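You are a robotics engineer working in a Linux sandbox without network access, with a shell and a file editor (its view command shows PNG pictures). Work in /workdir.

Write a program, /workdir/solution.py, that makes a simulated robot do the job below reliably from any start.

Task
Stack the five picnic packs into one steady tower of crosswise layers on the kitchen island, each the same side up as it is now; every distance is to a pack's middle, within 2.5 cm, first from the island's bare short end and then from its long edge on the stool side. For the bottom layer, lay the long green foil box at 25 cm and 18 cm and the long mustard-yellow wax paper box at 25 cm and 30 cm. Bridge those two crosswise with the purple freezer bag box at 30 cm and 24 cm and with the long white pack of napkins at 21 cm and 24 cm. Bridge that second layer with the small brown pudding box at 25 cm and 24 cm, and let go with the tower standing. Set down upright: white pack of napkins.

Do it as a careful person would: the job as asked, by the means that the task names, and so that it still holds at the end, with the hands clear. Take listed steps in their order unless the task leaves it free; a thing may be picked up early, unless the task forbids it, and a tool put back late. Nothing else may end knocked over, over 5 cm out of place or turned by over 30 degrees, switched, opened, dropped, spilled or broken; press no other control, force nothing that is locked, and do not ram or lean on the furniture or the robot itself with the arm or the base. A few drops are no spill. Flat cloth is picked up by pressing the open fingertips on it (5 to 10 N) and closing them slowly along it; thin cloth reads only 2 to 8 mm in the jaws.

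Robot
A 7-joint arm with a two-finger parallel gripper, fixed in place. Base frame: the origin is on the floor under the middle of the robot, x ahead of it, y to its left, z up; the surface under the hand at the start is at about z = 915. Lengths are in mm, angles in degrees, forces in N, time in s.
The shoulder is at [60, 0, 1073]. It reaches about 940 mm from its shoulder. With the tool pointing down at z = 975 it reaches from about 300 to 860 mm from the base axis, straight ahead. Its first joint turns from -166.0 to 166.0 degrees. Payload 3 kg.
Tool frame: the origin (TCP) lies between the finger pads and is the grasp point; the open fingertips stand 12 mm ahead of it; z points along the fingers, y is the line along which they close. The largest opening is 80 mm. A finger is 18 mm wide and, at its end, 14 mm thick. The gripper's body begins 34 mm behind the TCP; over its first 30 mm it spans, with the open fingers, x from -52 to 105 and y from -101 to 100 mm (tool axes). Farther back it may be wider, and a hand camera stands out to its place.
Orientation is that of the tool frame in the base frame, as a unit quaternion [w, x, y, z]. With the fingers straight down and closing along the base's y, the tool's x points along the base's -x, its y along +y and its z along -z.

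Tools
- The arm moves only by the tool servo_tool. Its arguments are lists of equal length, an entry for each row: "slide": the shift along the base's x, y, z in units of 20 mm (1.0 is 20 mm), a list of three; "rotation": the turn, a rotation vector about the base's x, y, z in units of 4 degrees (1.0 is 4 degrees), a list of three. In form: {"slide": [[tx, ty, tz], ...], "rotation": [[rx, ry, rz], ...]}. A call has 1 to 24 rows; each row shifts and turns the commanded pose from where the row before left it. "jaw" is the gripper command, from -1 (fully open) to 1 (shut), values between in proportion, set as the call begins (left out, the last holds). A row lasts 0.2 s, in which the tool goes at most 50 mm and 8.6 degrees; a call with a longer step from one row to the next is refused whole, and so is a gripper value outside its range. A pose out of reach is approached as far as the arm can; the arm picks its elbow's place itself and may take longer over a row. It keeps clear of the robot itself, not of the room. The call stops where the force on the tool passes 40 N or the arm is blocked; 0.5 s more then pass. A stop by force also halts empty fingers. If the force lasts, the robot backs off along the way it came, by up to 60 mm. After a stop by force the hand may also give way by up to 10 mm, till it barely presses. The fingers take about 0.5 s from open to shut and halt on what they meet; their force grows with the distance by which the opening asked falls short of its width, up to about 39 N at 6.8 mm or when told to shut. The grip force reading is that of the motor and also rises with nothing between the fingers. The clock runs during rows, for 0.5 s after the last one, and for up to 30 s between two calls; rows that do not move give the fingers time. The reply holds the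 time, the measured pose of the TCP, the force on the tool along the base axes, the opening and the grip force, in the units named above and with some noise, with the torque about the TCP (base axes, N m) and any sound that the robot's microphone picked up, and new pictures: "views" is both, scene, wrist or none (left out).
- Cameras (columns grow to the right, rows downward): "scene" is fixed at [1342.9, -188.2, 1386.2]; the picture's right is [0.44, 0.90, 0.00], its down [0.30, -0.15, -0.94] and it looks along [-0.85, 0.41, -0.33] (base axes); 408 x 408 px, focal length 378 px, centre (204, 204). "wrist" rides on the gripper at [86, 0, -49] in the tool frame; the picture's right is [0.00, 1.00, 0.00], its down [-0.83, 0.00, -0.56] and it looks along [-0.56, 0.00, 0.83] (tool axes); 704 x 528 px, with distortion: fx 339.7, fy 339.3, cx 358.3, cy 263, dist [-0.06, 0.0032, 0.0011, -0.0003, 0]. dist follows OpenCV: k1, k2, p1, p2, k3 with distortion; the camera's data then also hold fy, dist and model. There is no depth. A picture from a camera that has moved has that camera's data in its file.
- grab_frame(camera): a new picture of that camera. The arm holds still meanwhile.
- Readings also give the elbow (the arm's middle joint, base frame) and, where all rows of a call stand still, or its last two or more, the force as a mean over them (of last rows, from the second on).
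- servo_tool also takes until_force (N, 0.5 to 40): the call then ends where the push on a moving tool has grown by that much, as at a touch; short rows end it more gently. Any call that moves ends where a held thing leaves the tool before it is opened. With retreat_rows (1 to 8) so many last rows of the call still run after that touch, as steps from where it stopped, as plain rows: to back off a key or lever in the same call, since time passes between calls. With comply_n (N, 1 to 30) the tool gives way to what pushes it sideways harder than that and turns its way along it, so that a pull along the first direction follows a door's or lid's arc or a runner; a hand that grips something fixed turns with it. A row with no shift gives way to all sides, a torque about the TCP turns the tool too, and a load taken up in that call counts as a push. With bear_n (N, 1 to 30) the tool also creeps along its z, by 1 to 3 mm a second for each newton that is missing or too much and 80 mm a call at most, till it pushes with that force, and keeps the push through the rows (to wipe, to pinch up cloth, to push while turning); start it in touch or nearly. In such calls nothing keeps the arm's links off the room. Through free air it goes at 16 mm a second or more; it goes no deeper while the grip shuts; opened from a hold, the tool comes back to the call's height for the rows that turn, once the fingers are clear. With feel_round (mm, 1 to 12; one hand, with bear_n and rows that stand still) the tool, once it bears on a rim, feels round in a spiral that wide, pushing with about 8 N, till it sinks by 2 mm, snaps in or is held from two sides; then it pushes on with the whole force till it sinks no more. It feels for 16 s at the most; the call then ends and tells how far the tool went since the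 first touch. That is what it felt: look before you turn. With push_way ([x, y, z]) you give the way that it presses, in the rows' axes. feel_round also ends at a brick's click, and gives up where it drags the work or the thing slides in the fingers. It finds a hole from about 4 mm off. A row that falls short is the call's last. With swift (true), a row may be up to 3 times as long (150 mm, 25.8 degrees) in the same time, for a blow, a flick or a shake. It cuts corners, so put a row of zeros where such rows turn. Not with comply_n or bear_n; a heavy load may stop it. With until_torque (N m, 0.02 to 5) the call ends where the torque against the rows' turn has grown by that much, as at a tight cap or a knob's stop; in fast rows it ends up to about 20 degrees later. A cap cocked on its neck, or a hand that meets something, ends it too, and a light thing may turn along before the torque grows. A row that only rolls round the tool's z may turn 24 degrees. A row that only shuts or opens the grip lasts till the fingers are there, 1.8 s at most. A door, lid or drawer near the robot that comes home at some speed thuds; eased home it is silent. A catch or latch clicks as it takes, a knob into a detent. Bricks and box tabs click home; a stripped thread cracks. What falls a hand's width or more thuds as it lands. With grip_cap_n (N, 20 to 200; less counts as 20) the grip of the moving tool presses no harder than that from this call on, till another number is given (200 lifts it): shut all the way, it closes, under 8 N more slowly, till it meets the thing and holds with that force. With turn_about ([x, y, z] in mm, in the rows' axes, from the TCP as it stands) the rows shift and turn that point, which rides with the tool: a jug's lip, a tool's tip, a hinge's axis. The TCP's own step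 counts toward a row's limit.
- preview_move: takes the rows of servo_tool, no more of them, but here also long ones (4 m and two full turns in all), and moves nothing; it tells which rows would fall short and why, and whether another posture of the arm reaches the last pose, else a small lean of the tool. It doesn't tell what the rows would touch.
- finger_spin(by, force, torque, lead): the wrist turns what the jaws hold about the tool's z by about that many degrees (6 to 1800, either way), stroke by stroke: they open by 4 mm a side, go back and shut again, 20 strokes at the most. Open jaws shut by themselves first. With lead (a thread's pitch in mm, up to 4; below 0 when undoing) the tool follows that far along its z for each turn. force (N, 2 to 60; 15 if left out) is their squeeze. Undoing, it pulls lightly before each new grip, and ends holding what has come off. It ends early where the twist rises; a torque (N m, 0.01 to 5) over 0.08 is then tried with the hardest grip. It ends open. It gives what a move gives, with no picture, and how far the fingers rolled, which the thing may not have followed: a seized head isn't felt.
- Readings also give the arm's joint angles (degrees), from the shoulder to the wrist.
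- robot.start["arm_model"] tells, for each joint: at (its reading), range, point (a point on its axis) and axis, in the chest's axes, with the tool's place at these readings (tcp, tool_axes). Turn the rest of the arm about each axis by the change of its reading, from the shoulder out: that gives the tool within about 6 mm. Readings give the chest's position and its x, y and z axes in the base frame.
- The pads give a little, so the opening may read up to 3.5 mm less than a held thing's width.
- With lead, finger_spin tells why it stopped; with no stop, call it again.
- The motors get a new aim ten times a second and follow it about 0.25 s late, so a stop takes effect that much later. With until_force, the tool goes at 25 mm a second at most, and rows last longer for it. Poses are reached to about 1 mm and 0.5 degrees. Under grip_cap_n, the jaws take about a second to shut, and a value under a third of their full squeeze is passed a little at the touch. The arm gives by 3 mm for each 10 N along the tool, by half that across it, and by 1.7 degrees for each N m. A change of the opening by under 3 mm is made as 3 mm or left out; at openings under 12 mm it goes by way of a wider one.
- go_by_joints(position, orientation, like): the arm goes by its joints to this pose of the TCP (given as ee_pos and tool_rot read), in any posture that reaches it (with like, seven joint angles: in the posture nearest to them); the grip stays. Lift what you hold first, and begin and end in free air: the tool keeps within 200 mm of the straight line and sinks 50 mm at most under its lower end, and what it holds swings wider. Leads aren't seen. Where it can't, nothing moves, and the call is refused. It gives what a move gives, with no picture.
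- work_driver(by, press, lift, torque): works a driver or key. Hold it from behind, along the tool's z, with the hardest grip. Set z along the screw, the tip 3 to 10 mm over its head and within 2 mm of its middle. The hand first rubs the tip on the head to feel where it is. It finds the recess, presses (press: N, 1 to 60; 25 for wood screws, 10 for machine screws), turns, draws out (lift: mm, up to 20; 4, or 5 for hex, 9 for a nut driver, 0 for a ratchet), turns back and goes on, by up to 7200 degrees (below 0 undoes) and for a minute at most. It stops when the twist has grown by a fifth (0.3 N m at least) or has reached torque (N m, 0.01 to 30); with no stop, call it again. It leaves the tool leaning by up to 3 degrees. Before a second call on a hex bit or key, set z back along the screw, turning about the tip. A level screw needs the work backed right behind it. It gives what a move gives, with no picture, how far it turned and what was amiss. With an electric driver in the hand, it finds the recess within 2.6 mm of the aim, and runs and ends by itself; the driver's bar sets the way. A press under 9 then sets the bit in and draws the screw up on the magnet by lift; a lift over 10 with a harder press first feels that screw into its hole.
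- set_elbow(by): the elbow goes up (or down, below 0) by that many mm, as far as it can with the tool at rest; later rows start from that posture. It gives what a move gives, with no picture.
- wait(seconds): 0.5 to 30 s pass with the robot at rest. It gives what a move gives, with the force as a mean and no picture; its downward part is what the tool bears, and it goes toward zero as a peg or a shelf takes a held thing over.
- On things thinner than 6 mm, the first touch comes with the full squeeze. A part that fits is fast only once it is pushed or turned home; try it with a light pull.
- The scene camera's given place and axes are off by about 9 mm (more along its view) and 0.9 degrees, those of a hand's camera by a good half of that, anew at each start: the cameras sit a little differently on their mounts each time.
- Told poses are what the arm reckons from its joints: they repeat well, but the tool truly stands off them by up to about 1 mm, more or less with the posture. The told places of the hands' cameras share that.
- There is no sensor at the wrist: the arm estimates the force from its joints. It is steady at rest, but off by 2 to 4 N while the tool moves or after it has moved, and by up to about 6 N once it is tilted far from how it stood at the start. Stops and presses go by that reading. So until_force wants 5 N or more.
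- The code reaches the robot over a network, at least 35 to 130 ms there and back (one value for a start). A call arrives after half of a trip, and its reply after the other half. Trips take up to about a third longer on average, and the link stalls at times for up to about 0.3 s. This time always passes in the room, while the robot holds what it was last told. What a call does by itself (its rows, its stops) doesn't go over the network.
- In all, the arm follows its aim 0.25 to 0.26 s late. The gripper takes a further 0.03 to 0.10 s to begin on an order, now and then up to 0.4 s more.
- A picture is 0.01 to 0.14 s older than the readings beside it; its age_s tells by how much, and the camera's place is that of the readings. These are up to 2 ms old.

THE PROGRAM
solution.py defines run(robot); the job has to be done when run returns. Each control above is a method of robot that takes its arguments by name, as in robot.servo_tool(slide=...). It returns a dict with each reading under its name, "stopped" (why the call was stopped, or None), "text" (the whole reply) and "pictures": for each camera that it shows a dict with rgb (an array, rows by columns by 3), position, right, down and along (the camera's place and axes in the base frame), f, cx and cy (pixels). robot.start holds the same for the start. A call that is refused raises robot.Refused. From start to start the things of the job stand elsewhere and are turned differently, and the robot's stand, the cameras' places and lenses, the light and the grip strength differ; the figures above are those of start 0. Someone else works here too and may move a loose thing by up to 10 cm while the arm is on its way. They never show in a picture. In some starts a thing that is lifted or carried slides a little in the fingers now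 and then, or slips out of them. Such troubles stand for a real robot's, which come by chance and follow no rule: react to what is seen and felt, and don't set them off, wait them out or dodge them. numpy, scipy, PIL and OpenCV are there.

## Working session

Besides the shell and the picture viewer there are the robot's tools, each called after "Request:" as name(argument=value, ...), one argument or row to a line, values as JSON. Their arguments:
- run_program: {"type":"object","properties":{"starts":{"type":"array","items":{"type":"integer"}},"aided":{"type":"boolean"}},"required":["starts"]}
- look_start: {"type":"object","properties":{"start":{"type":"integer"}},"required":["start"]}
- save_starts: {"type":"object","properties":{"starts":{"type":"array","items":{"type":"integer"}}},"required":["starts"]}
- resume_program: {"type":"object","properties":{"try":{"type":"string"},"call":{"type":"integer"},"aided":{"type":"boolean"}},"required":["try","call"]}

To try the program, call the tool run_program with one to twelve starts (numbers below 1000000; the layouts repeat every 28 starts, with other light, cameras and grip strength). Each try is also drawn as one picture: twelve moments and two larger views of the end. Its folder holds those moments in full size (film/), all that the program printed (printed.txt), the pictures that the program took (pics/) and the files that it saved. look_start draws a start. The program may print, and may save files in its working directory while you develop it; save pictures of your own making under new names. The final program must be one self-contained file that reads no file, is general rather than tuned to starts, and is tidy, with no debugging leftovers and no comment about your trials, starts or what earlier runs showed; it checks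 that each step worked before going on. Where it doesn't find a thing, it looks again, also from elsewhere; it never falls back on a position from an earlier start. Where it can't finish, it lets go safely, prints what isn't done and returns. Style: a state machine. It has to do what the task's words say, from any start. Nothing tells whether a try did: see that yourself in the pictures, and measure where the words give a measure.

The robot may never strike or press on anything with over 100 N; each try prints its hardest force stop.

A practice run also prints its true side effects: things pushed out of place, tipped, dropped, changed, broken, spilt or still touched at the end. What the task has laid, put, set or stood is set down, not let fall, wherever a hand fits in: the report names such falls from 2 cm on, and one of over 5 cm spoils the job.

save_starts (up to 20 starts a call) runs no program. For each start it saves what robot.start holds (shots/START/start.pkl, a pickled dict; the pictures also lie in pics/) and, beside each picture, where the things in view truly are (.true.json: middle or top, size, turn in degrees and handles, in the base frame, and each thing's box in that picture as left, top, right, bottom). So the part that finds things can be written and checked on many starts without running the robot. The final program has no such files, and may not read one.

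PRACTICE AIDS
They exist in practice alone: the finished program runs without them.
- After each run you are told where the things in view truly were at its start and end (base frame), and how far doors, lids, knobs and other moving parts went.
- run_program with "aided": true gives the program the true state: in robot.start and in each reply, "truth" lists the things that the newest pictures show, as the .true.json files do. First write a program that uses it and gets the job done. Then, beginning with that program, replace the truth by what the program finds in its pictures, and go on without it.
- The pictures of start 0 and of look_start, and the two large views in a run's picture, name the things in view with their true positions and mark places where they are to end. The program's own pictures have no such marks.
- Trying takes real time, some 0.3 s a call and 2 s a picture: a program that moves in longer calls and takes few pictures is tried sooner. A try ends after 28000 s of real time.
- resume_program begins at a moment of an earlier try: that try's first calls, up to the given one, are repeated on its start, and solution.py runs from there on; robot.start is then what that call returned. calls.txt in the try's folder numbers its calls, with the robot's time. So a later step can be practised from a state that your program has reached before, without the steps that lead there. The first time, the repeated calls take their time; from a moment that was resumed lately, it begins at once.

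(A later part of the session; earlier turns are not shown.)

Request:
run_program(
  starts=[1,6,10,15,18,20],
  aided=true,
)

```text
start 1: the program ran to its end; ended at 212 s after 126 calls; force stops 0; side effects: none; picture: runs/006_start1/film.png
truly, at the start (base frame, mm): aluminum foil box middle [533.0, 530.0, 940.0], turned -135.0 degrees; island end top [573.0, 290.0, 915.0], turned -135.0 degrees; wax paper box middle [678.0, 479.0, 937.0], turned -135.0 degrees; freezer bags box middle [753.0, 262.0, 952.0], turned -45.0 degrees; pack of napkins middle [578.0, -57.0, 952.0], turned -135.0 degrees; pudding box middle [582.0, 129.0, 951.0], turned -45.0 degrees
truly, at the end (base frame, mm): aluminum foil box middle [382.0, 311.0, 940.0], turned -135.0 degrees; island end top [573.0, 290.0, 915.0], turned -135.0 degrees; wax paper box middle [467.0, 226.0, 937.0], turned -135.0 degrees; freezer bags box middle [460.0, 304.0, 1001.0], turned -45.0 degrees; pack of napkins middle [397.0, 241.0, 1001.0], turned -45.0 degrees; pudding box middle [424.0, 267.0, 1075.0], turned -135.0 degrees
=[  0.    0.3 125.7]
hover45    t=178.9 ee=[582.6, 129.4, 1014.7] F=[-1.8, -0.5, 1.3] M=[0.1, -0.1, -0.05] w=52.9 g=0.1 q=[86.6, 7.7, -74.1, 124.4, 9.4, 54.2, -128.0] obj=[582.0, 129.0, 951.0] yaw=-45.0 tilt=0 loc=[ 0.4  0.6 63.7]
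down       t=183.3 ee=[581.6, 129.7, 966.7] F=[-1.2, -0.4, 1.0] M=[0.07, -0.02, -0.03] w=52.9 g=0.1 q=[79.1, 14.6, -66.3, 127.2, 17.9, 48.2, -133.7] obj=[582.0, 129.0, 951.0] yaw=-45.0 tilt=0 loc=[ 0.7  0.2 15.7]
grip       t=186.1 ee=[581.6, 129.6, 966.8] F=[-1.1, -0.4, 0.9] M=[0.12, -0.07, 0.01] w=28.8 g=17.6 q=[79.0, 14.5, -66.3, 127.2, 17.9, 48.2, -133.8] obj=[582.0, 129.0, 951.0] yaw=-45.0 tilt=0 loc=[ 0.7  0.2 15.8]
lift 149.0
lift       t=188.7 ee=[581.9, 129.1, 1026.8] F=[-2.1, 0.2, -2.2] M=[-0.14, -0.19, -0.08] w=28.8 g=18.3 q=[88.5, 4.0, -75.3, 124.1, 4.7, 54.9, -124.5] obj=[582.0, 129.0, 1011.0] yaw=-45.0 tilt=0 loc=[ 0.1  0.  15.8]
top        t=191.0 ee=[582.1, 129.3, 1116.6] F=[-1.9, -0.2, -0.6] M=[0.07, -0.11, 0.03] w=28.8 g=17.6 q=[88.6, -11.5, -70.6, 115.6, -11.7, 68.6, -112.4] obj=[582.0, 129.0, 1101.0] yaw=-45.0 tilt=0 loc=[ 0.1  0.3 15.6]
carried    t=196.0 ee=[424.0, 268.1, 1116.3] F=[-2.2, 0.9, -1.8] M=[-0.05, -0.13, 0.04] w=28.8 g=18.8 q=[71.8, -22.1, -32.0, 131.4, -12.1, 67.8, 1.3] obj=[423.0, 268.0, 1101.0] yaw=-135.0 tilt=0 loc=[ 0.8  0.6 15.3]
STOP stopped in row 17: the force on the tool changed by as much as was asked; the commanded pose now lies on the row's line, as far along as the tool got
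touch      t=200.9 ee=[424.0, 268.4, 1090.9] F=[-3.5, -1.0, 1.0] M=[0.19, -0.28, 0.04] w=28.8 g=17.3 q=[71.3, -20.6, -32.2, 134.1, -12.0, 64.0, 1.0] obj=[423.0, 268.0, 1075.0] yaw=-135.0 tilt=0 loc=[ 1.   0.4 15.9]
  expected z 1090.5
open       t=202.3 ee=[424.0, 268.4, 1090.9] F=[-3.7, -1.1, 1.0] M=[0.18, -0.3, 0.04] w=49.8 g=0.1 q=[71.3, -20.6, -32.2, 134.1, -12.0, 64.0, 1.0] obj=[424.0, 267.0, 1075.0] yaw=-135.0 tilt=2 loc=[ 1.  -1.  15.9]
placed     t=206.3 ee=[424.4, 269.0, 1285.4] F=[-0.8, 1.5, 0.5] M=[-0.19, -0.09, 0.01] w=49.8 g=0.1 q=[71.2, -20.4, -27.5, 105.8, -9.2, 92.4, -0.3] obj=[424.0, 267.0, 1075.0] yaw=-135.0 tilt=2 loc=[  1.7  -1.1 210.4]
final [436.4, 280.4, 1249.8] [69.6, 2.3, -32.3, 87.2, -2.2, 115.6, -8.7]
final [480.1, 248.4, 1260.7] [74.7, -13.2, -32.8, 102.8, -21.3, 93.0, -72.1]
END aluminum foil box 250 180 940.0 -180.0 0
END wax paper box 250 300 937.0 -180.0 0
END freezer bags box 300 240 1001.0 -90.0 2
END pack of napkins 211 240 1001.0 -90.0 2
END pudding box 248 241 1075.0 -180.0 2

start 6: the program ran to its end; ended at 205 s after 126 calls; force stops 0; side effects: none; picture: runs/006_start6/film.png
truly, at the start (base frame, mm): aluminum foil box middle [5.0, 702.0, 940.0], turned -90.0 degrees; island end top [250.0, 560.0, 915.0], turned -90.0 degrees; wax paper box middle [198.0, 767.0, 937.0], turned -90.0 degrees; freezer bags box middle [409.0, 649.0, 952.0], turned 0.0 degrees; pack of napkins middle [481.0, 366.0, 952.0], turned -90.0 degrees; pudding box middle [343.0, 541.0, 951.0], turned 0.0 degrees
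truly, at the end (base frame, mm): aluminum foil box middle [100.0, 439.0, 940.0], turned -90.0 degrees; island end top [250.0, 560.0, 915.0], turned -90.0 degrees; wax paper box middle [221.0, 440.0, 937.0], turned -90.0 degrees; freezer bags box middle [161.0, 490.0, 1001.0], turned 0.0 degrees; pack of napkins middle [162.0, 400.0, 1001.0], turned 0.0 degrees; pudding box middle [161.0, 440.0, 1075.0], turned -90.0 degrees
 0.4   0.3 126. ]
hover45    t=173.5 ee=[342.9, 540.9, 1015.0] F=[-0.5, 0.4, 0.8] M=[-0.04, -0.21, 0.01] w=53.2 g=0.0 q=[117.5, 25.9, -61.7, 108.2, 25.9, 61.2, -134.5] obj=[343.0, 541.0, 951.0] yaw=0.0 tilt=0 loc=[-0.2  0.  64. ]
down       t=177.7 ee=[342.8, 541.6, 966.9] F=[-0.6, -0.4, 0.4] M=[-0.02, -0.26, 0.04] w=53.2 g=0.1 q=[114.6, 30.0, -57.8, 110.0, 30.0, 57.1, -136.9] obj=[343.0, 541.0, 951.0] yaw=0.0 tilt=0 loc=[ 0.2  0.5 15.9]
grip       t=180.5 ee=[343.2, 541.5, 967.3] F=[-1.8, 0.4, 3.6] M=[-0.07, -0.29, -0.09] w=28.2 g=17.0 q=[114.1, 29.8, -57.5, 109.9, 30.3, 57.2, -137.2] obj=[343.0, 541.0, 951.0] yaw=0.0 tilt=0 loc=[-0.1  0.4 16.3]
lift 149.0
lift       t=182.8 ee=[343.4, 540.1, 1025.8] F=[-0.1, 0.6, -1.6] M=[0.03, -0.15, -0.17] w=28.2 g=17.1 q=[118.3, 25.0, -62.6, 107.8, 25.0, 62.2, -134.0] obj=[343.0, 540.0, 1010.0] yaw=0.0 tilt=1 loc=[-0.5  0.2 15.8]
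top        t=184.9 ee=[342.8, 542.1, 1116.8] F=[-1.0, 0.0, -2.2] M=[-0.07, -0.29, -0.17] w=28.2 g=17.8 q=[119.9, 20.0, -65.7, 98.8, 18.7, 73.6, -129.8] obj=[343.0, 542.0, 1101.0] yaw=0.0 tilt=1 loc=[ 0.1  0.  15.8]
carried    t=189.8 ee=[159.5, 438.6, 1115.9] F=[-0.5, -0.2, -1.3] M=[0.15, -0.18, -0.06] w=28.2 g=17.3 q=[123.2, -25.5, -40.8, 131.5, -17.4, 69.2, 1.2] obj=[160.0, 439.0, 1100.0] yaw=-90.0 tilt=0 loc=[-0.4 -0.5 15.9]
STOP stopped in row 19: the force on the tool changed by as much as was asked; the commanded pose now lies on the row's line, as far along as the tool got
touch      t=195.0 ee=[160.1, 440.0, 1090.9] F=[-0.5, -1.0, 2.4] M=[0.0, -0.12, -0.09] w=28.2 g=17.7 q=[124.0, -24.3, -42.7, 134.0, -17.7, 65.3, 1.5] obj=[160.0, 440.0, 1075.0] yaw=-90.0 tilt=0 loc=[ 0.   0.1 15.9]
  expected z 1090.5
open       t=196.4 ee=[160.1, 440.0, 1091.0] F=[0.2, -1.2, 0.9] M=[0.13, -0.15, -0.09] w=50.2 g=0.0 q=[124.0, -24.3, -42.7, 134.0, -17.7, 65.3, 1.5] obj=[161.0, 440.0, 1075.0] yaw=-90.0 tilt=2 loc=[ 0. -1. 16.]
placed     t=200.2 ee=[159.9, 440.2, 1285.5] F=[-0.2, -0.2, -0.9] M=[-0.02, -0.26, -0.2] w=50.2 g=0.0 q=[124.3, -23.7, -36.1, 106.0, -14.0, 93.2, -0.1] obj=[161.0, 440.0, 1075.0] yaw=-90.0 tilt=2 loc=[  0.8   0.1 210.5]
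final [159.6, 457.6, 1249.4] [122.6, 2.0, -43.7, 87.9, -3.6, 115.0, -12.2]
final [213.9, 463.3, 1259.6] [129.0, -16.5, -43.1, 103.4, -25.4, 93.5, -72.9]
END aluminum foil box 249 180 940.0 -180.0 0
END wax paper box 250 301 937.0 -180.0 0
END freezer bags box 300 241 1001.0 -90.0 2
END pack of napkins 210 242 1001.0 -90.0 2
END pudding box 250 241 1075.0 -180.0 2

start 10: the program ran to its end; ended at 223 s after 150 calls; force stops 0; side effects: none; picture: runs/006_start10/film.png
truly, at the start (base frame, mm): aluminum foil box middle [114.0, 645.0, 940.0], turned -90.0 degrees; island end top [250.0, 510.0, 915.0], turned -90.0 degrees; wax paper box middle [278.0, 732.0, 937.0], turned -90.0 degrees; freezer bags box middle [430.0, 620.0, 952.0], turned 0.0 degrees; pack of napkins middle [508.0, 444.0, 952.0], turned -90.0 degrees; pudding box middle [413.0, 507.0, 951.0], turned 0.0 degrees
truly, at the end (base frame, mm): aluminum foil box middle [99.0, 390.0, 940.0], turned -90.0 degrees; island end top [250.0, 510.0, 915.0], turned -90.0 degrees; wax paper box middle [219.0, 390.0, 937.0], turned -90.0 degrees; freezer bags box middle [162.0, 440.0, 1001.0], turned 0.0 degrees; pack of napkins middle [161.0, 350.0, 1001.0], turned 0.0 degrees; pudding box middle [413.0, 507.0, 951.0], turned 0.0 degrees
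0, 507.0, 951.0] yaw=0.0 tilt=0 loc=[-15.6  87.4 178.5]
grip       t=198.3 ee=[334.1, 448.6, 1124.5] F=[-0.5, -0.5, 1.6] M=[-0.07, -0.03, 0.03] w=0.0 g=4.8 q=[163.7, -76.9, -63.8, 114.2, -68.5, 104.4, -208.8] obj=[413.0, 507.0, 951.0] yaw=0.0 tilt=0 loc=[-15.6  87.4 178.5]
lift 149.0
short by [-78.9 -58.2  96.2]
lift       t=199.8 ee=[334.1, 448.8, 1123.3] F=[-0.2, -0.3, 2.2] M=[-0.01, 0.05, 0.01] w=0.0 g=5.4 q=[163.7, -76.9, -63.9, 114.4, -68.6, 104.2, -208.8] obj=[413.0, 507.0, 951.0] yaw=0.0 tilt=0 loc=[-15.7  87.3 177.3]
pudding box [ 0.8  0.   0.   0.  20.  12.  90.  14. ]
short by [-78.9 -58.2 -43.7]
hover200   t=203.7 ee=[334.1, 448.8, 1123.3] F=[-0.2, -0.2, 2.3] M=[-0.01, 0.03, 0.02] w=53.9 g=0.0 q=[163.7, -76.9, -63.9, 114.4, -68.6, 104.2, -208.8] obj=[413.0, 507.0, 951.0] yaw=0.0 tilt=0 loc=[-15.7  87.3 177.3]
short by [-80.1 -58.7  45.1]
hover110   t=205.3 ee=[332.9, 448.3, 1122.1] F=[0.2, -0.3, 2.3] M=[0.01, 0.05, -0.07] w=53.9 g=0.0 q=[163.7, -77.5, -63.8, 114.7, -68.9, 104.5, -208.5] obj=[413.0, 507.0, 951.0] yaw=0.0 tilt=0 loc=[-16.2  88.6 176.1]
short by [-79.6 -59.1 106.1]
hover45    t=207.0 ee=[333.3, 447.9, 1121.1] F=[0.4, -0.2, 2.2] M=[0.02, 0.01, -0.05] w=53.9 g=0.0 q=[163.4, -77.6, -63.8, 115.2, -69.3, 104.1, -209.0] obj=[413.0, 507.0, 951.0] yaw=0.0 tilt=0 loc=[-16.8  87.1 175.8]
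short by [-79.8 -59.3  -0.9]
short by [-80.7 -59.9 149.9]
down       t=210.1 ee=[332.3, 447.1, 1117.0] F=[-0.7, -0.1, 1.0] M=[-0.11, -0.12, -0.09] w=53.9 g=0.0 q=[163.6, -78.9, -63.6, 115.8, -70.2, 104.7, -208.5] obj=[413.0, 507.0, 951.0] yaw=0.0 tilt=0 loc=[-16.8  88.6 171.8]
grip       t=213.2 ee=[332.7, 446.9, 1117.1] F=[-1.2, 0.3, 0.9] M=[-0.11, -0.19, -0.08] w=0.0 g=6.8 q=[163.4, -79.1, -63.6, 115.9, -70.2, 104.5, -209.0] obj=[413.0, 507.0, 951.0] yaw=0.0 tilt=0 loc=[-18.2  88.1 171.9]
lift 149.0
short by [-80.4 -60.3  88.4]
lift       t=214.8 ee=[332.6, 446.7, 1115.5] F=[-0.8, 0.3, 1.0] M=[-0.15, -0.21, -0.07] w=0.0 g=7.1 q=[163.3, -79.2, -63.7, 116.1, -70.3, 104.3, -209.0] obj=[413.0, 507.0, 951.0] yaw=0.0 tilt=0 loc=[-18.   88.4 170.3]
short by [ 170.6          39.16582514 -133.84574793]
final [330.8, 446.4, 1115.4] [163.7, -80.0, -63.2, 116.3, -70.8, 105.1, -208.5]
final [215.5, 414.1, 1261.3] [136.3, -30.9, -43.7, 110.4, -34.7, 99.2, -65.8]
END aluminum foil box 250 179 940.0 -180.0 0
END wax paper box 250 299 937.0 -180.0 0
END freezer bags box 300 242 1001.0 -90.0 2
END pack of napkins 210 241 1001.0 -90.0 2
END pudding box 367 493 951.0 -90.0 0

start 15: the program ran to its end; ended at 229 s after 143 calls; force stops 0; side effects: none; picture: runs/006_start15/film.png
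truly, at the start (base frame, mm): aluminum foil box middle [760.0, -50.0, 940.0], turned -180.0 degrees; island end top [560.0, -250.0, 915.0], turned -180.0 degrees; wax paper box middle [770.0, -187.0, 937.0], turned -180.0 degrees; freezer bags box middle [690.0, -438.0, 952.0], turned -90.0 degrees; pack of napkins middle [442.0, -470.0, 952.0], turned -180.0 degrees; pudding box middle [550.0, -388.0, 951.0], turned -90.0 degrees
truly, at the end (base frame, mm): aluminum foil box middle [440.0, -100.0, 940.0], turned -180.0 degrees; island end top [560.0, -250.0, 915.0], turned -180.0 degrees; wax paper box middle [441.0, -220.0, 937.0], turned -180.0 degrees; freezer bags box middle [491.0, -162.0, 1001.0], turned -90.0 degrees; pack of napkins middle [400.0, -161.0, 1001.0], turned 90.0 degrees; pudding box middle [440.0, -161.0, 1075.0], turned 0.0 degrees
  1.3   0.9 126.1]
hover45    t=196.0 ee=[549.9, -387.4, 1015.1] F=[-2.1, -0.5, -0.4] M=[0.01, -0.28, 0.0] w=53.3 g=0.1 q=[-18.0, 17.1, -22.4, 105.8, 8.1, 58.3, 46.4] obj=[550.0, -388.0, 951.0] yaw=-90.0 tilt=0 loc=[-0.8 -0.4 64.1]
down       t=200.3 ee=[550.5, -387.9, 966.5] F=[-2.0, -0.9, 1.4] M=[0.1, -0.32, 0.07] w=53.3 g=0.1 q=[-18.3, 20.9, -21.7, 108.1, 9.2, 52.8, 45.7] obj=[550.0, -388.0, 951.0] yaw=-90.0 tilt=0 loc=[-0.  -0.4 15.5]
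grip       t=203.1 ee=[550.6, -388.1, 967.2] F=[-2.8, -0.3, 5.4] M=[-0.08, -0.36, 0.01] w=27.3 g=17.5 q=[-18.3, 20.8, -21.7, 108.2, 9.3, 52.6, 45.7] obj=[551.0, -388.0, 951.0] yaw=-90.0 tilt=0 loc=[ 0.1  0.4 16.2]
lift 149.0
lift       t=205.4 ee=[550.0, -387.7, 1026.7] F=[-2.4, 1.9, 0.9] M=[-0.21, -0.32, 0.01] w=27.0 g=17.1 q=[-17.6, 16.5, -22.7, 104.9, 7.1, 59.9, 47.1] obj=[550.0, -388.0, 1010.0] yaw=-90.0 tilt=0 loc=[-0.3  0.  16.7]
top        t=207.6 ee=[549.7, -387.7, 1115.9] F=[-2.7, -1.6, -1.9] M=[0.14, -0.34, -0.05] w=27.0 g=16.9 q=[-17.3, 12.8, -23.3, 96.4, 5.1, 71.7, 48.3] obj=[550.0, -388.0, 1100.0] yaw=-90.0 tilt=0 loc=[-0.3  0.3 15.9]
carried    t=212.7 ee=[439.8, -160.1, 1116.2] F=[-2.5, -0.6, -2.2] M=[0.05, -0.42, -0.03] w=27.0 g=17.6 q=[-3.9, -26.6, -16.7, 137.7, -8.3, 68.5, -15.7] obj=[440.0, -160.0, 1100.0] yaw=0.0 tilt=1 loc=[-0.3  0.2 16.2]
STOP stopped in row 18: the force on the tool changed by as much as was asked; the commanded pose now lies on the row's line, as far along as the tool got
touch      t=217.7 ee=[440.0, -159.7, 1090.8] F=[-2.7, -0.3, 3.7] M=[0.12, -0.29, 0.06] w=27.3 g=17.1 q=[-4.0, -25.8, -17.0, 140.9, -8.4, 64.1, -15.7] obj=[441.0, -160.0, 1075.0] yaw=0.0 tilt=0 loc=[-1.  -0.2 15.8]
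  expected z 1090.5
open       t=219.1 ee=[439.9, -159.7, 1090.9] F=[-2.6, -0.6, 1.9] M=[0.05, -0.39, 0.07] w=50.2 g=0.1 q=[-4.0, -25.8, -17.0, 140.9, -8.4, 64.1, -15.7] obj=[440.0, -161.0, 1075.0] yaw=0.0 tilt=2 loc=[-0.1 -1.2 15.9]
placed     t=223.0 ee=[439.4, -159.4, 1285.6] F=[-1.4, 0.5, 0.8] M=[-0.08, -0.15, -0.13] w=50.2 g=0.0 q=[-3.4, -25.7, -14.3, 112.3, -6.4, 92.6, -16.6] obj=[440.0, -161.0, 1075.0] yaw=0.0 tilt=2 loc=[ -0.6  -0.3 210.6]
final [458.1, -159.7, 1249.0] [-2.9, -6.8, -13.7, 97.6, -9.0, 113.0, -17.9]
final [463.6, -214.3, 1260.9] [2.0, -19.9, -18.9, 111.2, -21.4, 88.9, -85.1]
END aluminum foil box 250 180 940.0 -180.0 0
END wax paper box 251 300 937.0 -180.0 0
END freezer bags box 301 242 1001.0 -90.0 2
END pack of napkins 210 241 1001.0 90.0 2
END pudding box 250 241 1075.0 0.0 2

start 18: the program crashed; ended at 60 s after 34 calls; force stops 0; side effects: none; picture: runs/006_start18/film.png
truly, at the start (base frame, mm): aluminum foil box middle [643.0, 502.0, 940.0], turned -135.0 degrees; island end top [643.0, 219.0, 915.0], turned -135.0 degrees; wax paper box middle [791.0, 381.0, 937.0], turned -135.0 degrees; freezer bags box middle [853.0, 230.0, 952.0], turned -45.0 degrees; pack of napkins middle [745.0, 18.0, 952.0], turned -135.0 degrees; pudding box middle [796.0, 199.0, 951.0], turned -45.0 degrees
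truly, at the end (base frame, mm): aluminum foil box middle [453.0, 240.0, 940.0], turned -135.0 degrees; island end top [643.0, 219.0, 915.0], turned -135.0 degrees; wax paper box middle [791.0, 381.0, 937.0], turned -135.0 degrees; freezer bags box middle [853.0, 230.0, 952.0], turned -45.0 degrees; pack of napkins middle [745.0, 18.0, 952.0], turned -135.0 degrees; pudding box middle [796.0, 199.0, 951.0], turned -45.0 degrees
, 501.9, 1014.6] F=[1.1, -0.1, -0.8] M=[-0.16, 0.44, -0.18] w=73.9 g=0.0 q=[30.8, 48.4, 18.2, 55.6, -13.9, 77.6, 1.2] obj=[643.0, 502.0, 940.0] yaw=-135.0 tilt=0 loc=[ 0.2  0.2 74.6]
down       t=38.5 ee=[642.6, 502.0, 944.7] F=[0.0, -0.2, -1.0] M=[-0.08, 0.06, 0.03] w=73.9 g=0.0 q=[30.3, 51.0, 17.5, 61.3, -14.3, 69.9, 1.8] obj=[643.0, 502.0, 940.0] yaw=-135.0 tilt=0 loc=[-0.3 -0.3  4.7]
grip       t=41.1 ee=[642.6, 502.0, 944.7] F=[-0.1, -0.4, -0.7] M=[-0.17, 0.31, 0.07] w=49.2 g=16.0 q=[30.3, 51.0, 17.5, 61.3, -14.4, 69.9, 1.8] obj=[643.0, 502.0, 940.0] yaw=-135.0 tilt=0 loc=[-0.3 -0.3  4.7]
lift 25
lift       t=43.2 ee=[643.1, 501.9, 969.6] F=[1.2, 0.3, -3.6] M=[-0.25, 0.11, -0.27] w=49.2 g=16.3 q=[30.5, 50.0, 17.7, 59.4, -14.0, 72.8, 1.4] obj=[644.0, 502.0, 965.0] yaw=-135.0 tilt=0 loc=[-0.7 -0.6  4.6]
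top        t=44.0 ee=[643.1, 501.9, 969.9] F=[1.2, 0.1, -2.9] M=[-0.12, 0.22, -0.18] w=49.2 g=16.5 q=[30.3, 49.5, 17.7, 60.4, -14.2, 71.9, 1.1] obj=[644.0, 502.0, 965.0] yaw=-135.0 tilt=0 loc=[-0.7 -0.6  4.9]
carried    t=48.9 ee=[452.3, 240.6, 969.8] F=[-0.3, -0.5, -2.7] M=[0.04, 0.06, 0.1] w=49.2 g=16.8 q=[12.7, -7.0, 18.9, 142.8, 3.2, 43.5, -15.8] obj=[453.0, 241.0, 966.0] yaw=-135.0 tilt=1 loc=[-0.8 -0.2  3.8]
STOP stopped in row 19: the force on the tool changed by as much as was asked; the commanded pose now lies on the row's line, as far along as the tool got
touch      t=54.2 ee=[452.5, 240.0, 944.1] F=[0.0, -1.0, -1.5] M=[0.04, 0.31, -0.1] w=49.2 g=15.9 q=[12.5, -3.7, 19.0, 143.6, 1.9, 40.1, -15.0] obj=[453.0, 240.0, 940.0] yaw=-135.0 tilt=0 loc=[-0.4 -0.4  4.1]
  expected z 945.0
open       t=55.6 ee=[452.5, 240.0, 944.2] F=[0.4, -1.0, -0.1] M=[0.12, 0.27, -0.05] w=70.3 g=0.1 q=[12.5, -3.7, 19.0, 143.6, 1.9, 40.1, -15.0] obj=[453.0, 240.0, 940.0] yaw=-135.0 tilt=0 loc=[-0.4 -0.4  4.2]
placed     t=59.7 ee=[452.2, 239.5, 1139.3] F=[0.7, 0.6, 0.5] M=[-0.12, 0.26, 0.0] w=70.3 g=0.0 q=[13.2, -18.4, 16.3, 127.3, 5.4, 70.7, -18.1] obj=[453.0, 240.0, 940.0] yaw=-135.0 tilt=0 loc=[ -1.7  -0.5 199.3]
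Traceback (most recent call last):
  File "solution.py", line 92, in run
    pl=plan(arm,n,gpos,ang+ga); _,yaw,off,tilt,depth,gap,gy,cl=pl
  File "solution.py", line 72, in plan
    return min(best)
ValueError: min() iterable argument is empty

start 20: the program ran to its end; ended at 227 s after 152 calls; force stops 0; side effects: napkins broken; box broken; picture: runs/006_start20/film.png
truly, at the start (base frame, mm): aluminum foil box middle [713.0, -120.0, 940.0], turned -180.0 degrees; island end top [560.0, -250.0, 915.0], turned -180.0 degrees; wax paper box middle [772.0, -221.0, 937.0], turned -180.0 degrees; freezer bags box middle [696.0, -402.0, 952.0], turned -90.0 degrees; pack of napkins middle [387.0, -435.0, 952.0], turned -180.0 degrees; pudding box middle [637.0, -376.0, 951.0], turned -90.0 degrees
truly, at the end (base frame, mm): aluminum foil box middle [440.0, -100.0, 940.0], turned -180.0 degrees; island end top [560.0, -250.0, 915.0], turned -180.0 degrees; wax paper box middle [440.0, -221.0, 937.0], turned 180.0 degrees; freezer bags box middle [491.0, -161.0, 1001.0], turned -90.0 degrees; pack of napkins middle [401.0, -169.0, 1001.0], turned 91.0 degrees; pudding box middle [634.0, -305.0, 928.0], turned -60.0 degrees; wrapped straw middle [760.0, -580.0, 918.0], turned 172.0 degrees
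p       t=205.3 ee=[614.4, -304.2, 1132.5] F=[-0.2, -0.2, 1.5] M=[-0.14, 0.12, 0.03] w=0.0 g=16.6 q=[20.5, 86.9, -122.0, 86.3, 88.4, 121.8, 118.5] obj=[634.0, -305.0, 928.0] yaw=-60.0 tilt=90 loc=[ 19.9  -2.4 204.5]
lift 148.5
short by [-19.6   0.8 128.5]
lift       t=207.0 ee=[614.4, -304.2, 1132.5] F=[-0.1, -0.1, 1.3] M=[-0.15, 0.12, 0.03] w=0.0 g=16.3 q=[20.5, 86.9, -122.0, 86.3, 88.4, 121.8, 118.5] obj=[634.0, -305.0, 928.0] yaw=-60.0 tilt=90 loc=[ 19.9  -2.4 204.5]
pudding box [  1.4 120.    0.    0.   20.   12.   -0.   14. ]
short by [-19.6   0.8 -11.5]
hover200   t=211.6 ee=[614.4, -304.2, 1132.5] F=[-0.4, -0.3, 1.3] M=[-0.13, 0.1, 0.03] w=54.1 g=0.1 q=[20.5, 86.9, -122.0, 86.3, 88.4, 121.8, 118.5] obj=[634.0, -305.0, 928.0] yaw=-60.0 tilt=90 loc=[ 19.9  -2.4 204.5]
short by [-19.6   0.8  78.5]
hover110   t=213.3 ee=[614.4, -304.2, 1132.5] F=[-0.3, -0.3, 1.4] M=[-0.13, 0.11, 0.03] w=54.1 g=0.0 q=[20.5, 86.9, -122.0, 86.3, 88.4, 121.8, 118.5] obj=[634.0, -305.0, 928.0] yaw=-60.0 tilt=90 loc=[ 19.9  -2.4 204.5]
short by [-19.6   0.8 117.5]
hover45    t=215.0 ee=[614.4, -304.2, 1132.5] F=[-0.3, -0.3, 1.5] M=[-0.13, 0.11, 0.03] w=54.1 g=0.1 q=[20.5, 86.9, -122.0, 86.3, 88.4, 121.8, 118.5] obj=[634.0, -305.0, 928.0] yaw=-60.0 tilt=90 loc=[ 19.9  -2.4 204.5]
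short by [-19.6   0.8   0. ]
short by [-19.2   2.1 186. ]
down       t=218.2 ee=[614.7, -302.9, 1130.0] F=[0.4, -0.1, 0.9] M=[-0.1, 0.14, 0.08] w=54.1 g=0.0 q=[20.6, 87.1, -121.9, 86.0, 87.9, 121.9, 118.6] obj=[634.0, -305.0, 928.0] yaw=-60.0 tilt=90 loc=[ 22.1  -2.  201.7]
grip       t=220.5 ee=[614.7, -302.9, 1130.0] F=[0.4, 0.0, 1.0] M=[-0.11, 0.15, 0.08] w=0.0 g=15.5 q=[20.6, 87.1, -121.9, 86.0, 87.9, 121.8, 118.6] obj=[634.0, -305.0, 928.0] yaw=-60.0 tilt=90 loc=[ 22.1  -2.  201.7]
lift 148.5
short by [-19.3   2.1 126. ]
lift       t=222.0 ee=[614.7, -302.9, 1130.0] F=[0.4, -0.2, 1.1] M=[-0.09, 0.14, 0.08] w=0.0 g=15.0 q=[20.6, 87.1, -121.9, 86.0, 87.9, 121.8, 118.6] obj=[634.0, -305.0, 928.0] yaw=-60.0 tilt=90 loc=[ 22.1  -2.  201.7]
short by [ 157.46582514 -142.9        -119.24574793]
final [614.7, -302.9, 1130.0] [20.6, 87.1, -121.9, 86.0, 87.9, 121.8, 118.6]
short by [ 150.62606132  -89.04260293 -130.41119663]
final [614.7, -302.9, 1130.0] [20.6, 87.1, -121.9, 86.0, 87.9, 121.8, 118.6]
END aluminum foil box 250 180 940.0 -180.0 0
END wax paper box 250 301 937.0 180.0 0
END freezer bags box 301 241 1001.0 -90.0 2
END pack of napkins 211 249 1001.0 91.0 2
END pudding box 444 385 928.0 -60.0 90
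```

```bash
cd /workdir; cat > dev/short.sh <<'E'
sed -E 's/ M=\[[^]]*\]//; s/\.0([],])/\1/g; s/, /,/g; s/the force on the tool changed by as much.*/touch/' $1/printed.txt
E
bash dev/short.sh runs/006_start20 | sed -n '7,82p'
```

```text
aluminum foil box [ 0.1  0.   0.   0.  20.  12.   0.  14. ]
hover200   t=28.6 ee=[713.7,-120.4,1144.5] F=[-0.5,-0.1,-0.7] w=74.1 g=0.0 q=[-10.5,19.6,-0.1,81.3,0.5,79.1,-10.7] obj=[713,-120,940] yaw=-180.0 tilt=0 loc=[  1.1  -1.2 204.5]
hover110   t=30.8 ee=[712.8,-120.7,1055.8] F=[0.3,1.4,-0.4] w=74.1 g=0.1 q=[-10.2,20.9,-0.3,92.4,0,66.5,-10.5] obj=[713,-120,940] yaw=-180.0 tilt=0 loc=[  0.3   0.9 115.8]
hover45    t=33.0 ee=[713.5,-119.8,1014.6] F=[1.5,2.1,0] w=74.1 g=0.1 q=[-10.1,23,-0.3,95.4,0,61.6,-10.4] obj=[713,-120,940] yaw=-180.0 tilt=0 loc=[ 0.5 -0.1 74.6]
down       t=38.1 ee=[712.7,-121.1,944.6] F=[0.7,1.5,-1] w=74.1 g=0.0 q=[-12.4,27.4,2.2,99.3,-1.4,53.2,-9.6] obj=[713,-120,940] yaw=-180.0 tilt=0 loc=[-0.3  1.1  4.6]
grip       t=40.1 ee=[712.7,-120.9,944.6] F=[0.9,1.4,-1.2] w=48.4 g=21.6 q=[-12.4,27.4,2.2,99.4,-1.4,53.2,-9.6] obj=[713,-121,940] yaw=-180.0 tilt=0 loc=[-0.3 -0.1  4.6]
lift 25
lift       t=42.1 ee=[713,-119.8,969.8] F=[1.3,0.2,-1.7] w=48.1 g=21.3 q=[-12.5,25.8,2.3,97.8,-1.1,56.7,-9.8] obj=[713,-120,965] yaw=-180.0 tilt=0 loc=[-0.  -0.2  4.8]
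top        t=42.9 ee=[712.9,-119.7,969.9] F=[0.5,0.6,-1.4] w=48.1 g=21.4 q=[-12.3,25.6,2.2,98.3,-1.3,56.1,-9.6] obj=[713,-120,965] yaw=-180.0 tilt=0 loc=[-0.1 -0.3  4.9]
carried    t=47.0 ee=[440.1,-100.7,970.2] F=[1,-0.1,-0.6] w=48.1 g=20.9 q=[-14.6,-18,-0.2,154.5,-0.3,43.4,-14.6] obj=[441,-101,965] yaw=-180.0 tilt=0 loc=[-0.9 -0.3  5.2]
STOP stopped in row 17: touch
touch      t=51.9 ee=[439.8,-100.2,944.9] F=[-0.8,0.3,-2.6] w=48.1 g=21.4 q=[-14.5,-14.7,-0.3,155.9,-0.3,38.8,-14.5] obj=[440,-100,940] yaw=-180.0 tilt=0 loc=[-0.2  0.2  4.9]
  expected z 945.0
open       t=53.3 ee=[439.8,-100.1,944.9] F=[-0.7,0.1,0.1] w=70.2 g=0.1 q=[-14.5,-14.7,-0.3,155.9,-0.3,38.8,-14.5] obj=[440,-100,940] yaw=-180.0 tilt=0 loc=[-0.2  0.1  4.9]
placed     t=57.2 ee=[439.3,-100,1139.8] F=[-0.4,0.8,-1.4] w=70.2 g=0.1 q=[-14,-29.9,-0.6,138.1,-0.4,71.8,-14.4] obj=[440,-100,940] yaw=-180.0 tilt=0 loc=[ -0.7   0.4 199.8]
wax paper box [  5.8  -0.    0.  -10.    9.   12.   -0.    5.3]
hover200   t=61.9 ee=[724.5,-206.8,1150.5] F=[0.4,0.6,1.1] w=70.2 g=0.1 q=[-15.2,40.4,-2.4,45.7,-1.6,103.8,-17.4] obj=[772,-221,937] yaw=-180.0 tilt=0 loc=[-85.  -14.3 201.5]
hover110   t=64.5 ee=[758,-216.3,1061] F=[-1.1,0.5,1] w=70.2 g=0.1 q=[-15.4,47.4,-2.2,47,-1.1,95,-16.7] obj=[772,-221,937] yaw=-180.0 tilt=0 loc=[-34.8  -4.7 119.8]
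hover45    t=66.4 ee=[772,-221,1014.9] F=[-0.6,1,0.7] w=70.2 g=0.0 q=[-15.3,52.7,-2.3,44.4,-1.4,92.4,-16.9] obj=[772,-221,937] yaw=-180.0 tilt=0 loc=[-13.5   0.5  76.7]
down       t=71.4 ee=[772,-221.2,949.9] F=[-0.3,0.4,0.9] w=70.2 g=0.1 q=[-15.3,52.9,-2.2,53.5,-1.2,83.2,-16.6] obj=[772,-221,937] yaw=-180.0 tilt=0 loc=[-2.3  0.2 12.7]
grip       t=73.3 ee=[772,-221,949.9] F=[0.1,0.3,1.4] w=43.7 g=21.7 q=[-15.3,52.9,-2.2,53.6,-1.2,83.1,-16.6] obj=[772,-221,938] yaw=-180.0 tilt=0 loc=[-2.1 -0.  11.7]
lift 25
lift       t=75.3 ee=[772.1,-220.8,975.3] F=[-0.9,1.3,-3.2] w=43.7 g=21.7 q=[-15.3,52.3,-2.3,50.9,-1.1,86.4,-16.3] obj=[772,-221,963] yaw=180.0 tilt=0 loc=[-2.  -0.2 12.1]
top        t=76.1 ee=[772.2,-220.8,975.6] F=[-1,1.8,-3.2] w=43.7 g=21.2 q=[-15.3,52.3,-2.2,50.9,-1.2,86.4,-16.7] obj=[772,-221,963] yaw=-180.0 tilt=0 loc=[-2.  -0.2 12.4]
carried    t=80.8 ee=[440.4,-221.2,975] F=[-1.3,1.8,-1.3] w=43.7 g=21.4 q=[-20.6,-6,-8,139.2,-6.6,56,-24.4] obj=[441,-222,963] yaw=-180.0 tilt=0 loc=[-2.7 -0.9 11.7]
STOP stopped in row 20: touch
touch      t=86.2 ee=[439.8,-220.2,950.1] F=[-1.1,0.5,-1.4] w=43.7 g=21.3 q=[-20.5,-3.8,-8.1,141,-6.7,51.5,-23.6] obj=[440,-221,938] yaw=180.0 tilt=0 loc=[-2.3 -0.8 11.9]
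  expected z 951.0
open       t=87.5 ee=[439.9,-220.3,950.2] F=[-1.3,0.4,0.5] w=64.7 g=0.0 q=[-20.5,-3.8,-8.1,141,-6.7,51.6,-23.6] obj=[440,-221,937] yaw=180.0 tilt=0 loc=[-2.3 -0.7 13. ]
placed     t=91.5 ee=[440,-220.4,1144.8] F=[-0.4,2.2,0] w=64.7 g=0.1 q=[-19.8,-15.9,-7.3,123.3,-6.8,81.7,-24.7] obj=[440,-221,937] yaw=180.0 tilt=0 loc=[-37.3  -0.  204.4]
freezer bags box [  2.9 -90.   40.    0.   20.   12.  -90.   13.5]
hover200   t=96.6 ee=[658.5,-416.2,1169.4] F=[-0.6,0.8,1.3] w=78.8 g=0.0 q=[-27.5,39.7,-14.5,46.7,9.2,94.3,52] obj=[696,-402,952] yaw=-90.0 tilt=0 loc=[ 14.6  36.6 217.5]
hover110   t=99.2 ee=[687.5,-436.9,1079] F=[1.4,0.1,1.3] w=78.8 g=0.1 q=[-28.2,47.6,-13.8,46.5,10.1,86.5,51.9] obj=[696,-402,952] yaw=-90.0 tilt=0 loc=[ 35.1   7.9 127. ]
hover45    t=101.6 ee=[695.9,-441,1015.5] F=[-0.2,1.1,1] w=78.8 g=0.1 q=[-27.9,50.6,-13.5,50.7,10.5,80.1,51.6] obj=[696,-402,952] yaw=-90.0 tilt=0 loc=[38.8  0.3 63.6]
down       t=106.1 ee=[695.6,-441.2,969.6] F=[0.3,1.5,2.1] w=78.8 g=0.0 q=[-27.2,50.5,-13.4,57.6,10.8,72.8,51.1] obj=[696,-402,952] yaw=-90.0 tilt=0 loc=[39.3  0.3 17.5]
grip       t=108.1 ee=[695.6,-441.2,969.6] F=[-0.1,1.8,1.9] w=53.8 g=22.0 q=[-27.2,50.5,-13.4,57.7,10.8,72.8,51.1] obj=[696,-402,953] yaw=-90.0 tilt=0 loc=[39.2  0.3 16.5]
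lift 92.0
lift       t=110.5 ee=[696.9,-442.3,1029.4] F=[-0.2,-0.2,-1.9] w=53.8 g=21.9 q=[-28.1,50.5,-13.6,48.8,10.4,81.4,51.7] obj=[697,-403,1012] yaw=-90.0 tilt=0 loc=[39.4  0.  17.2]
top        t=111.7 ee=[695.8,-442.4,1061.6] F=[1,1.6,-1.9] w=53.8 g=22.3 q=[-29.6,53.2,-13.1,39.1,10.8,88.9,52.2] obj=[696,-403,1045] yaw=-90.0 tilt=1 loc=[39.3  0.2 16.9]
carried    t=116.2 ee=[489.5,-200.7,1061.6] F=[0.3,0.7,-2.3] w=53.8 g=21.8 q=[-12.8,-12.3,-11.8,133.5,-2.9,58.3,66.8] obj=[489,-161,1045] yaw=-89.0 tilt=0 loc=[39.7 -0.3 16.5]
STOP stopped in row 20: touch
touch      t=122.1 ee=[490.1,-200.1,1016.5] F=[-3.1,1.3,2.4] w=53.6 g=21.9 q=[-12.8,-8.7,-12,136.9,-2.1,51.8,66.7] obj=[491,-160,1001] yaw=-90.0 tilt=2 loc=[40.   0.9 15.7]
  expected z 1018.5
open       t=123.5 ee=[490,-200.1,1016.5] F=[-1.7,1.3,1.1] w=74.6 g=0.1 q=[-12.8,-8.7,-12,136.9,-2.1,51.8,66.7] obj=[490,-160,1001] yaw=-90.0 tilt=2 loc=[40.  -0.  15.7]
placed     t=127.5 ee=[489.7,-200.2,1210.7] F=[-1.1,0.3,0.7] w=74.6 g=0.1 q=[-13.1,-16,-10.3,115.1,-3,80.7,67.7] obj=[490,-160,1001] yaw=-90.0 tilt=2 loc=[ 40.5   0.5 209.6]
pack of napkins [  0.4   0.    0.    0.   20.   12.  -90.   14. ]
hover200   t=132.5 ee=[387.3,-435.3,1169.9] F=[0.3,1,-0.5] w=59.5 g=0.0 q=[-15.4,-4.1,-36.4,107.8,-2.7,75.6,-50.9] obj=[387,-435,952] yaw=-180.0 tilt=0 loc=[ -0.1   0.7 217.9]
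hover110   t=134.9 ee=[386.8,-435,1079.1] F=[-1.7,0.8,1.8] w=59.5 g=0.0 q=[-16.1,-1,-36.9,118.2,-0.3,62.8,-53.1] obj=[387,-435,952] yaw=-180.0 tilt=0 loc=[  0.1  -0.8 127.1]
hover45    t=137.1 ee=[387.3,-434.7,1015] F=[-0.6,0.6,-0.2] w=59.5 g=0.0 q=[-16.6,3.5,-36.8,123.8,2.5,53.1,-54.7] obj=[387,-435,952] yaw=-180.0 tilt=0 loc=[ 0.4  0.1 63. ]
down       t=141.5 ee=[386.9,-435.3,969.4] F=[0.3,1.2,-0.3] w=59.5 g=0.1 q=[-17.6,8.5,-36,125.9,7,47.8,-58.4] obj=[387,-435,952] yaw=-180.0 tilt=0 loc=[-0.1  0.2 17.4]
grip       t=143.5 ee=[386.9,-435,969.7] F=[-0.7,0.6,2.1] w=28.3 g=21.5 q=[-17.6,8.2,-36,126.1,7,47.5,-58.4] obj=[387,-435,953] yaw=-180.0 tilt=0 loc=[-0.  -0.1 16.7]
lift 73.5
lift       t=145.9 ee=[386.5,-434.9,1029] F=[-0.4,1.2,-0.6] w=28.1 g=22.2 q=[-16.8,2.3,-36.5,122.8,1.4,55.2,-53.9] obj=[386,-436,1012] yaw=180.0 tilt=1 loc=[ 0.5 -1.  17. ]
top        t=146.9 ee=[387.1,-435.3,1043] F=[-0.9,0.2,-0.7] w=28.1 g=21.9 q=[-16.9,1.4,-36.5,121.4,1.4,57.5,-54.5] obj=[387,-436,1026] yaw=-180.0 tilt=0 loc=[ 0.2 -0.8 17. ]
carried    t=152.0 ee=[400.6,-159.9,1042.6] F=[0.1,-1.2,0.3] w=28.1 g=22.4 q=[-17.4,-28.5,-7.5,151.2,-4,57.6,68.3] obj=[401,-160,1025] yaw=90.0 tilt=1 loc=[-0.2  0.5 17.6]
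STOP stopped in row 18: touch
touch      t=157.0 ee=[400,-160.2,1019.3] F=[1.9,0.9,1.9] w=28.1 g=21.9 q=[-17.6,-27,-7.7,153.9,-4.3,52.7,68] obj=[400,-160,1002] yaw=90.0 tilt=1 loc=[ 0.2 -0.  17.3]
  expected z 1018.5
open       t=158.4 ee=[400,-160.2,1019.3] F=[1.3,1.2,0.5] w=55.9 g=0.1 q=[-17.6,-27,-7.7,153.9,-4.3,52.7,68] obj=[400,-162,1001] yaw=90.0 tilt=2 loc=[-1.7 -0.1 18.3]
placed     t=162.5 ee=[400,-160,1213.6] F=[0.5,2.2,0.3] w=55.9 g=0.0 q=[-17.8,-33.4,-5.6,129.8,-3,83.3,67.7] obj=[400,-162,1001] yaw=90.0 tilt=2 loc=[ -1.4  -0.6 212.6]
pudding box [  0.9 -90.    0.    0.   20.   12.   -0.   14. ]
hover200   t=168.6 ee=[636.2,-376.3,1168] F=[-1.1,0.2,0.1] w=53.0 g=0.1 q=[-23.9,25.9,-13,69.1,5.7,85.4,53.8] obj=[637,-376,951] yaw=-90.0 tilt=0 loc=[  0.3   0.2 217. ]
hover110   t=170.9 ee=[637.6,-375.3,1076.3] F=[0.4,0.4,-0.3] w=53.0 g=0.2 q=[-22.8,25.8,-12.9,82.8,6,71.9,53.5] obj=[637,-376,951] yaw=-90.0 tilt=0 loc=[ -0.7  -1.  125.3]
hover45    t=173.0 ee=[636.1,-375.7,1015.2] F=[-0.3,0.7,-0.3] w=53.0 g=0.0 q=[-22.7,27.8,-12.8,88.6,6.7,64.2,53.4] obj=[637,-376,951] yaw=-90.0 tilt=0 loc=[-0.3  0.7 64.2]
down       t=177.3 ee=[637.2,-376.1,967.7] F=[0.3,2.3,1.2] w=53.0 g=0.1 q=[-22.8,30.8,-12.5,91.2,7.5,58.8,52.4] obj=[637,-376,951] yaw=-90.0 tilt=0 loc=[ 0.1 -0.2 16.7]
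grip       t=179.3 ee=[636.6,-375.6,968.5] F=[-0.9,2.5,5.6] w=25.2 g=22.2 q=[-22.8,30.8,-12.5,91,7.5,59.2,52.4] obj=[637,-376,951] yaw=-90.0 tilt=0 loc=[-0.5  0.4 17.5]
lift 149.0
lift       t=181.7 ee=[636.9,-376.7,1026] F=[-0.1,1.9,-1.9] w=25.2 g=22.1 q=[-22.5,27.7,-13.2,87.1,6.8,66.1,53.4] obj=[637,-376,1009] yaw=-90.0 tilt=0 loc=[ 0.6  0.1 17. ]
top        t=183.9 ee=[636.3,-376.1,1115.2] F=[0.3,0.9,-0.6] w=25.2 g=22.4 q=[-22.7,25.5,-13.7,77.4,6.1,77.9,53.5] obj=[637,-376,1098] yaw=-90.0 tilt=0 loc=[ 0.   0.7 17.2]
STOP stopped in row 6: the held thing left the tool; the commanded pose is now the measured one
carried    t=186.2 ee=[573.1,-305.8,1115.3] F=[-0.1,-0.1,1.5] w=0.0 g=17.9 q=[-20.6,6.9,-10.7,103.5,1.3,69.4,28.6] obj=[634,-305,928] yaw=-60.0 tilt=90 loc=[-28.4  53.  187.5]
pudding box [  1.4 120.    0.    0.   20.   12.   -0.   14. ]
short by [-19.5  -0.4  -8.2]
hover200   t=196.7 ee=[615.2,-304.7,1135.7] F=[-1.1,-1.2,1.9] w=54.1 g=0.0 q=[19.1,88.2,-123.9,85.5,90.5,123.7,118.8] obj=[634,-305,928] yaw=-60.0 tilt=90 loc=[ 19.1  -2.8 207.7]
short by [-20.1   0.3  80.9]
hover110   t=198.4 ee=[613.9,-304.8,1134.9] F=[-0.3,-1.6,0.8] w=54.1 g=0.0 q=[19.3,88.4,-123.9,86,90.4,123.6,118.5] obj=[634,-305,928] yaw=-60.0 tilt=90 loc=[ 20.4  -3.1 206.9]
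```

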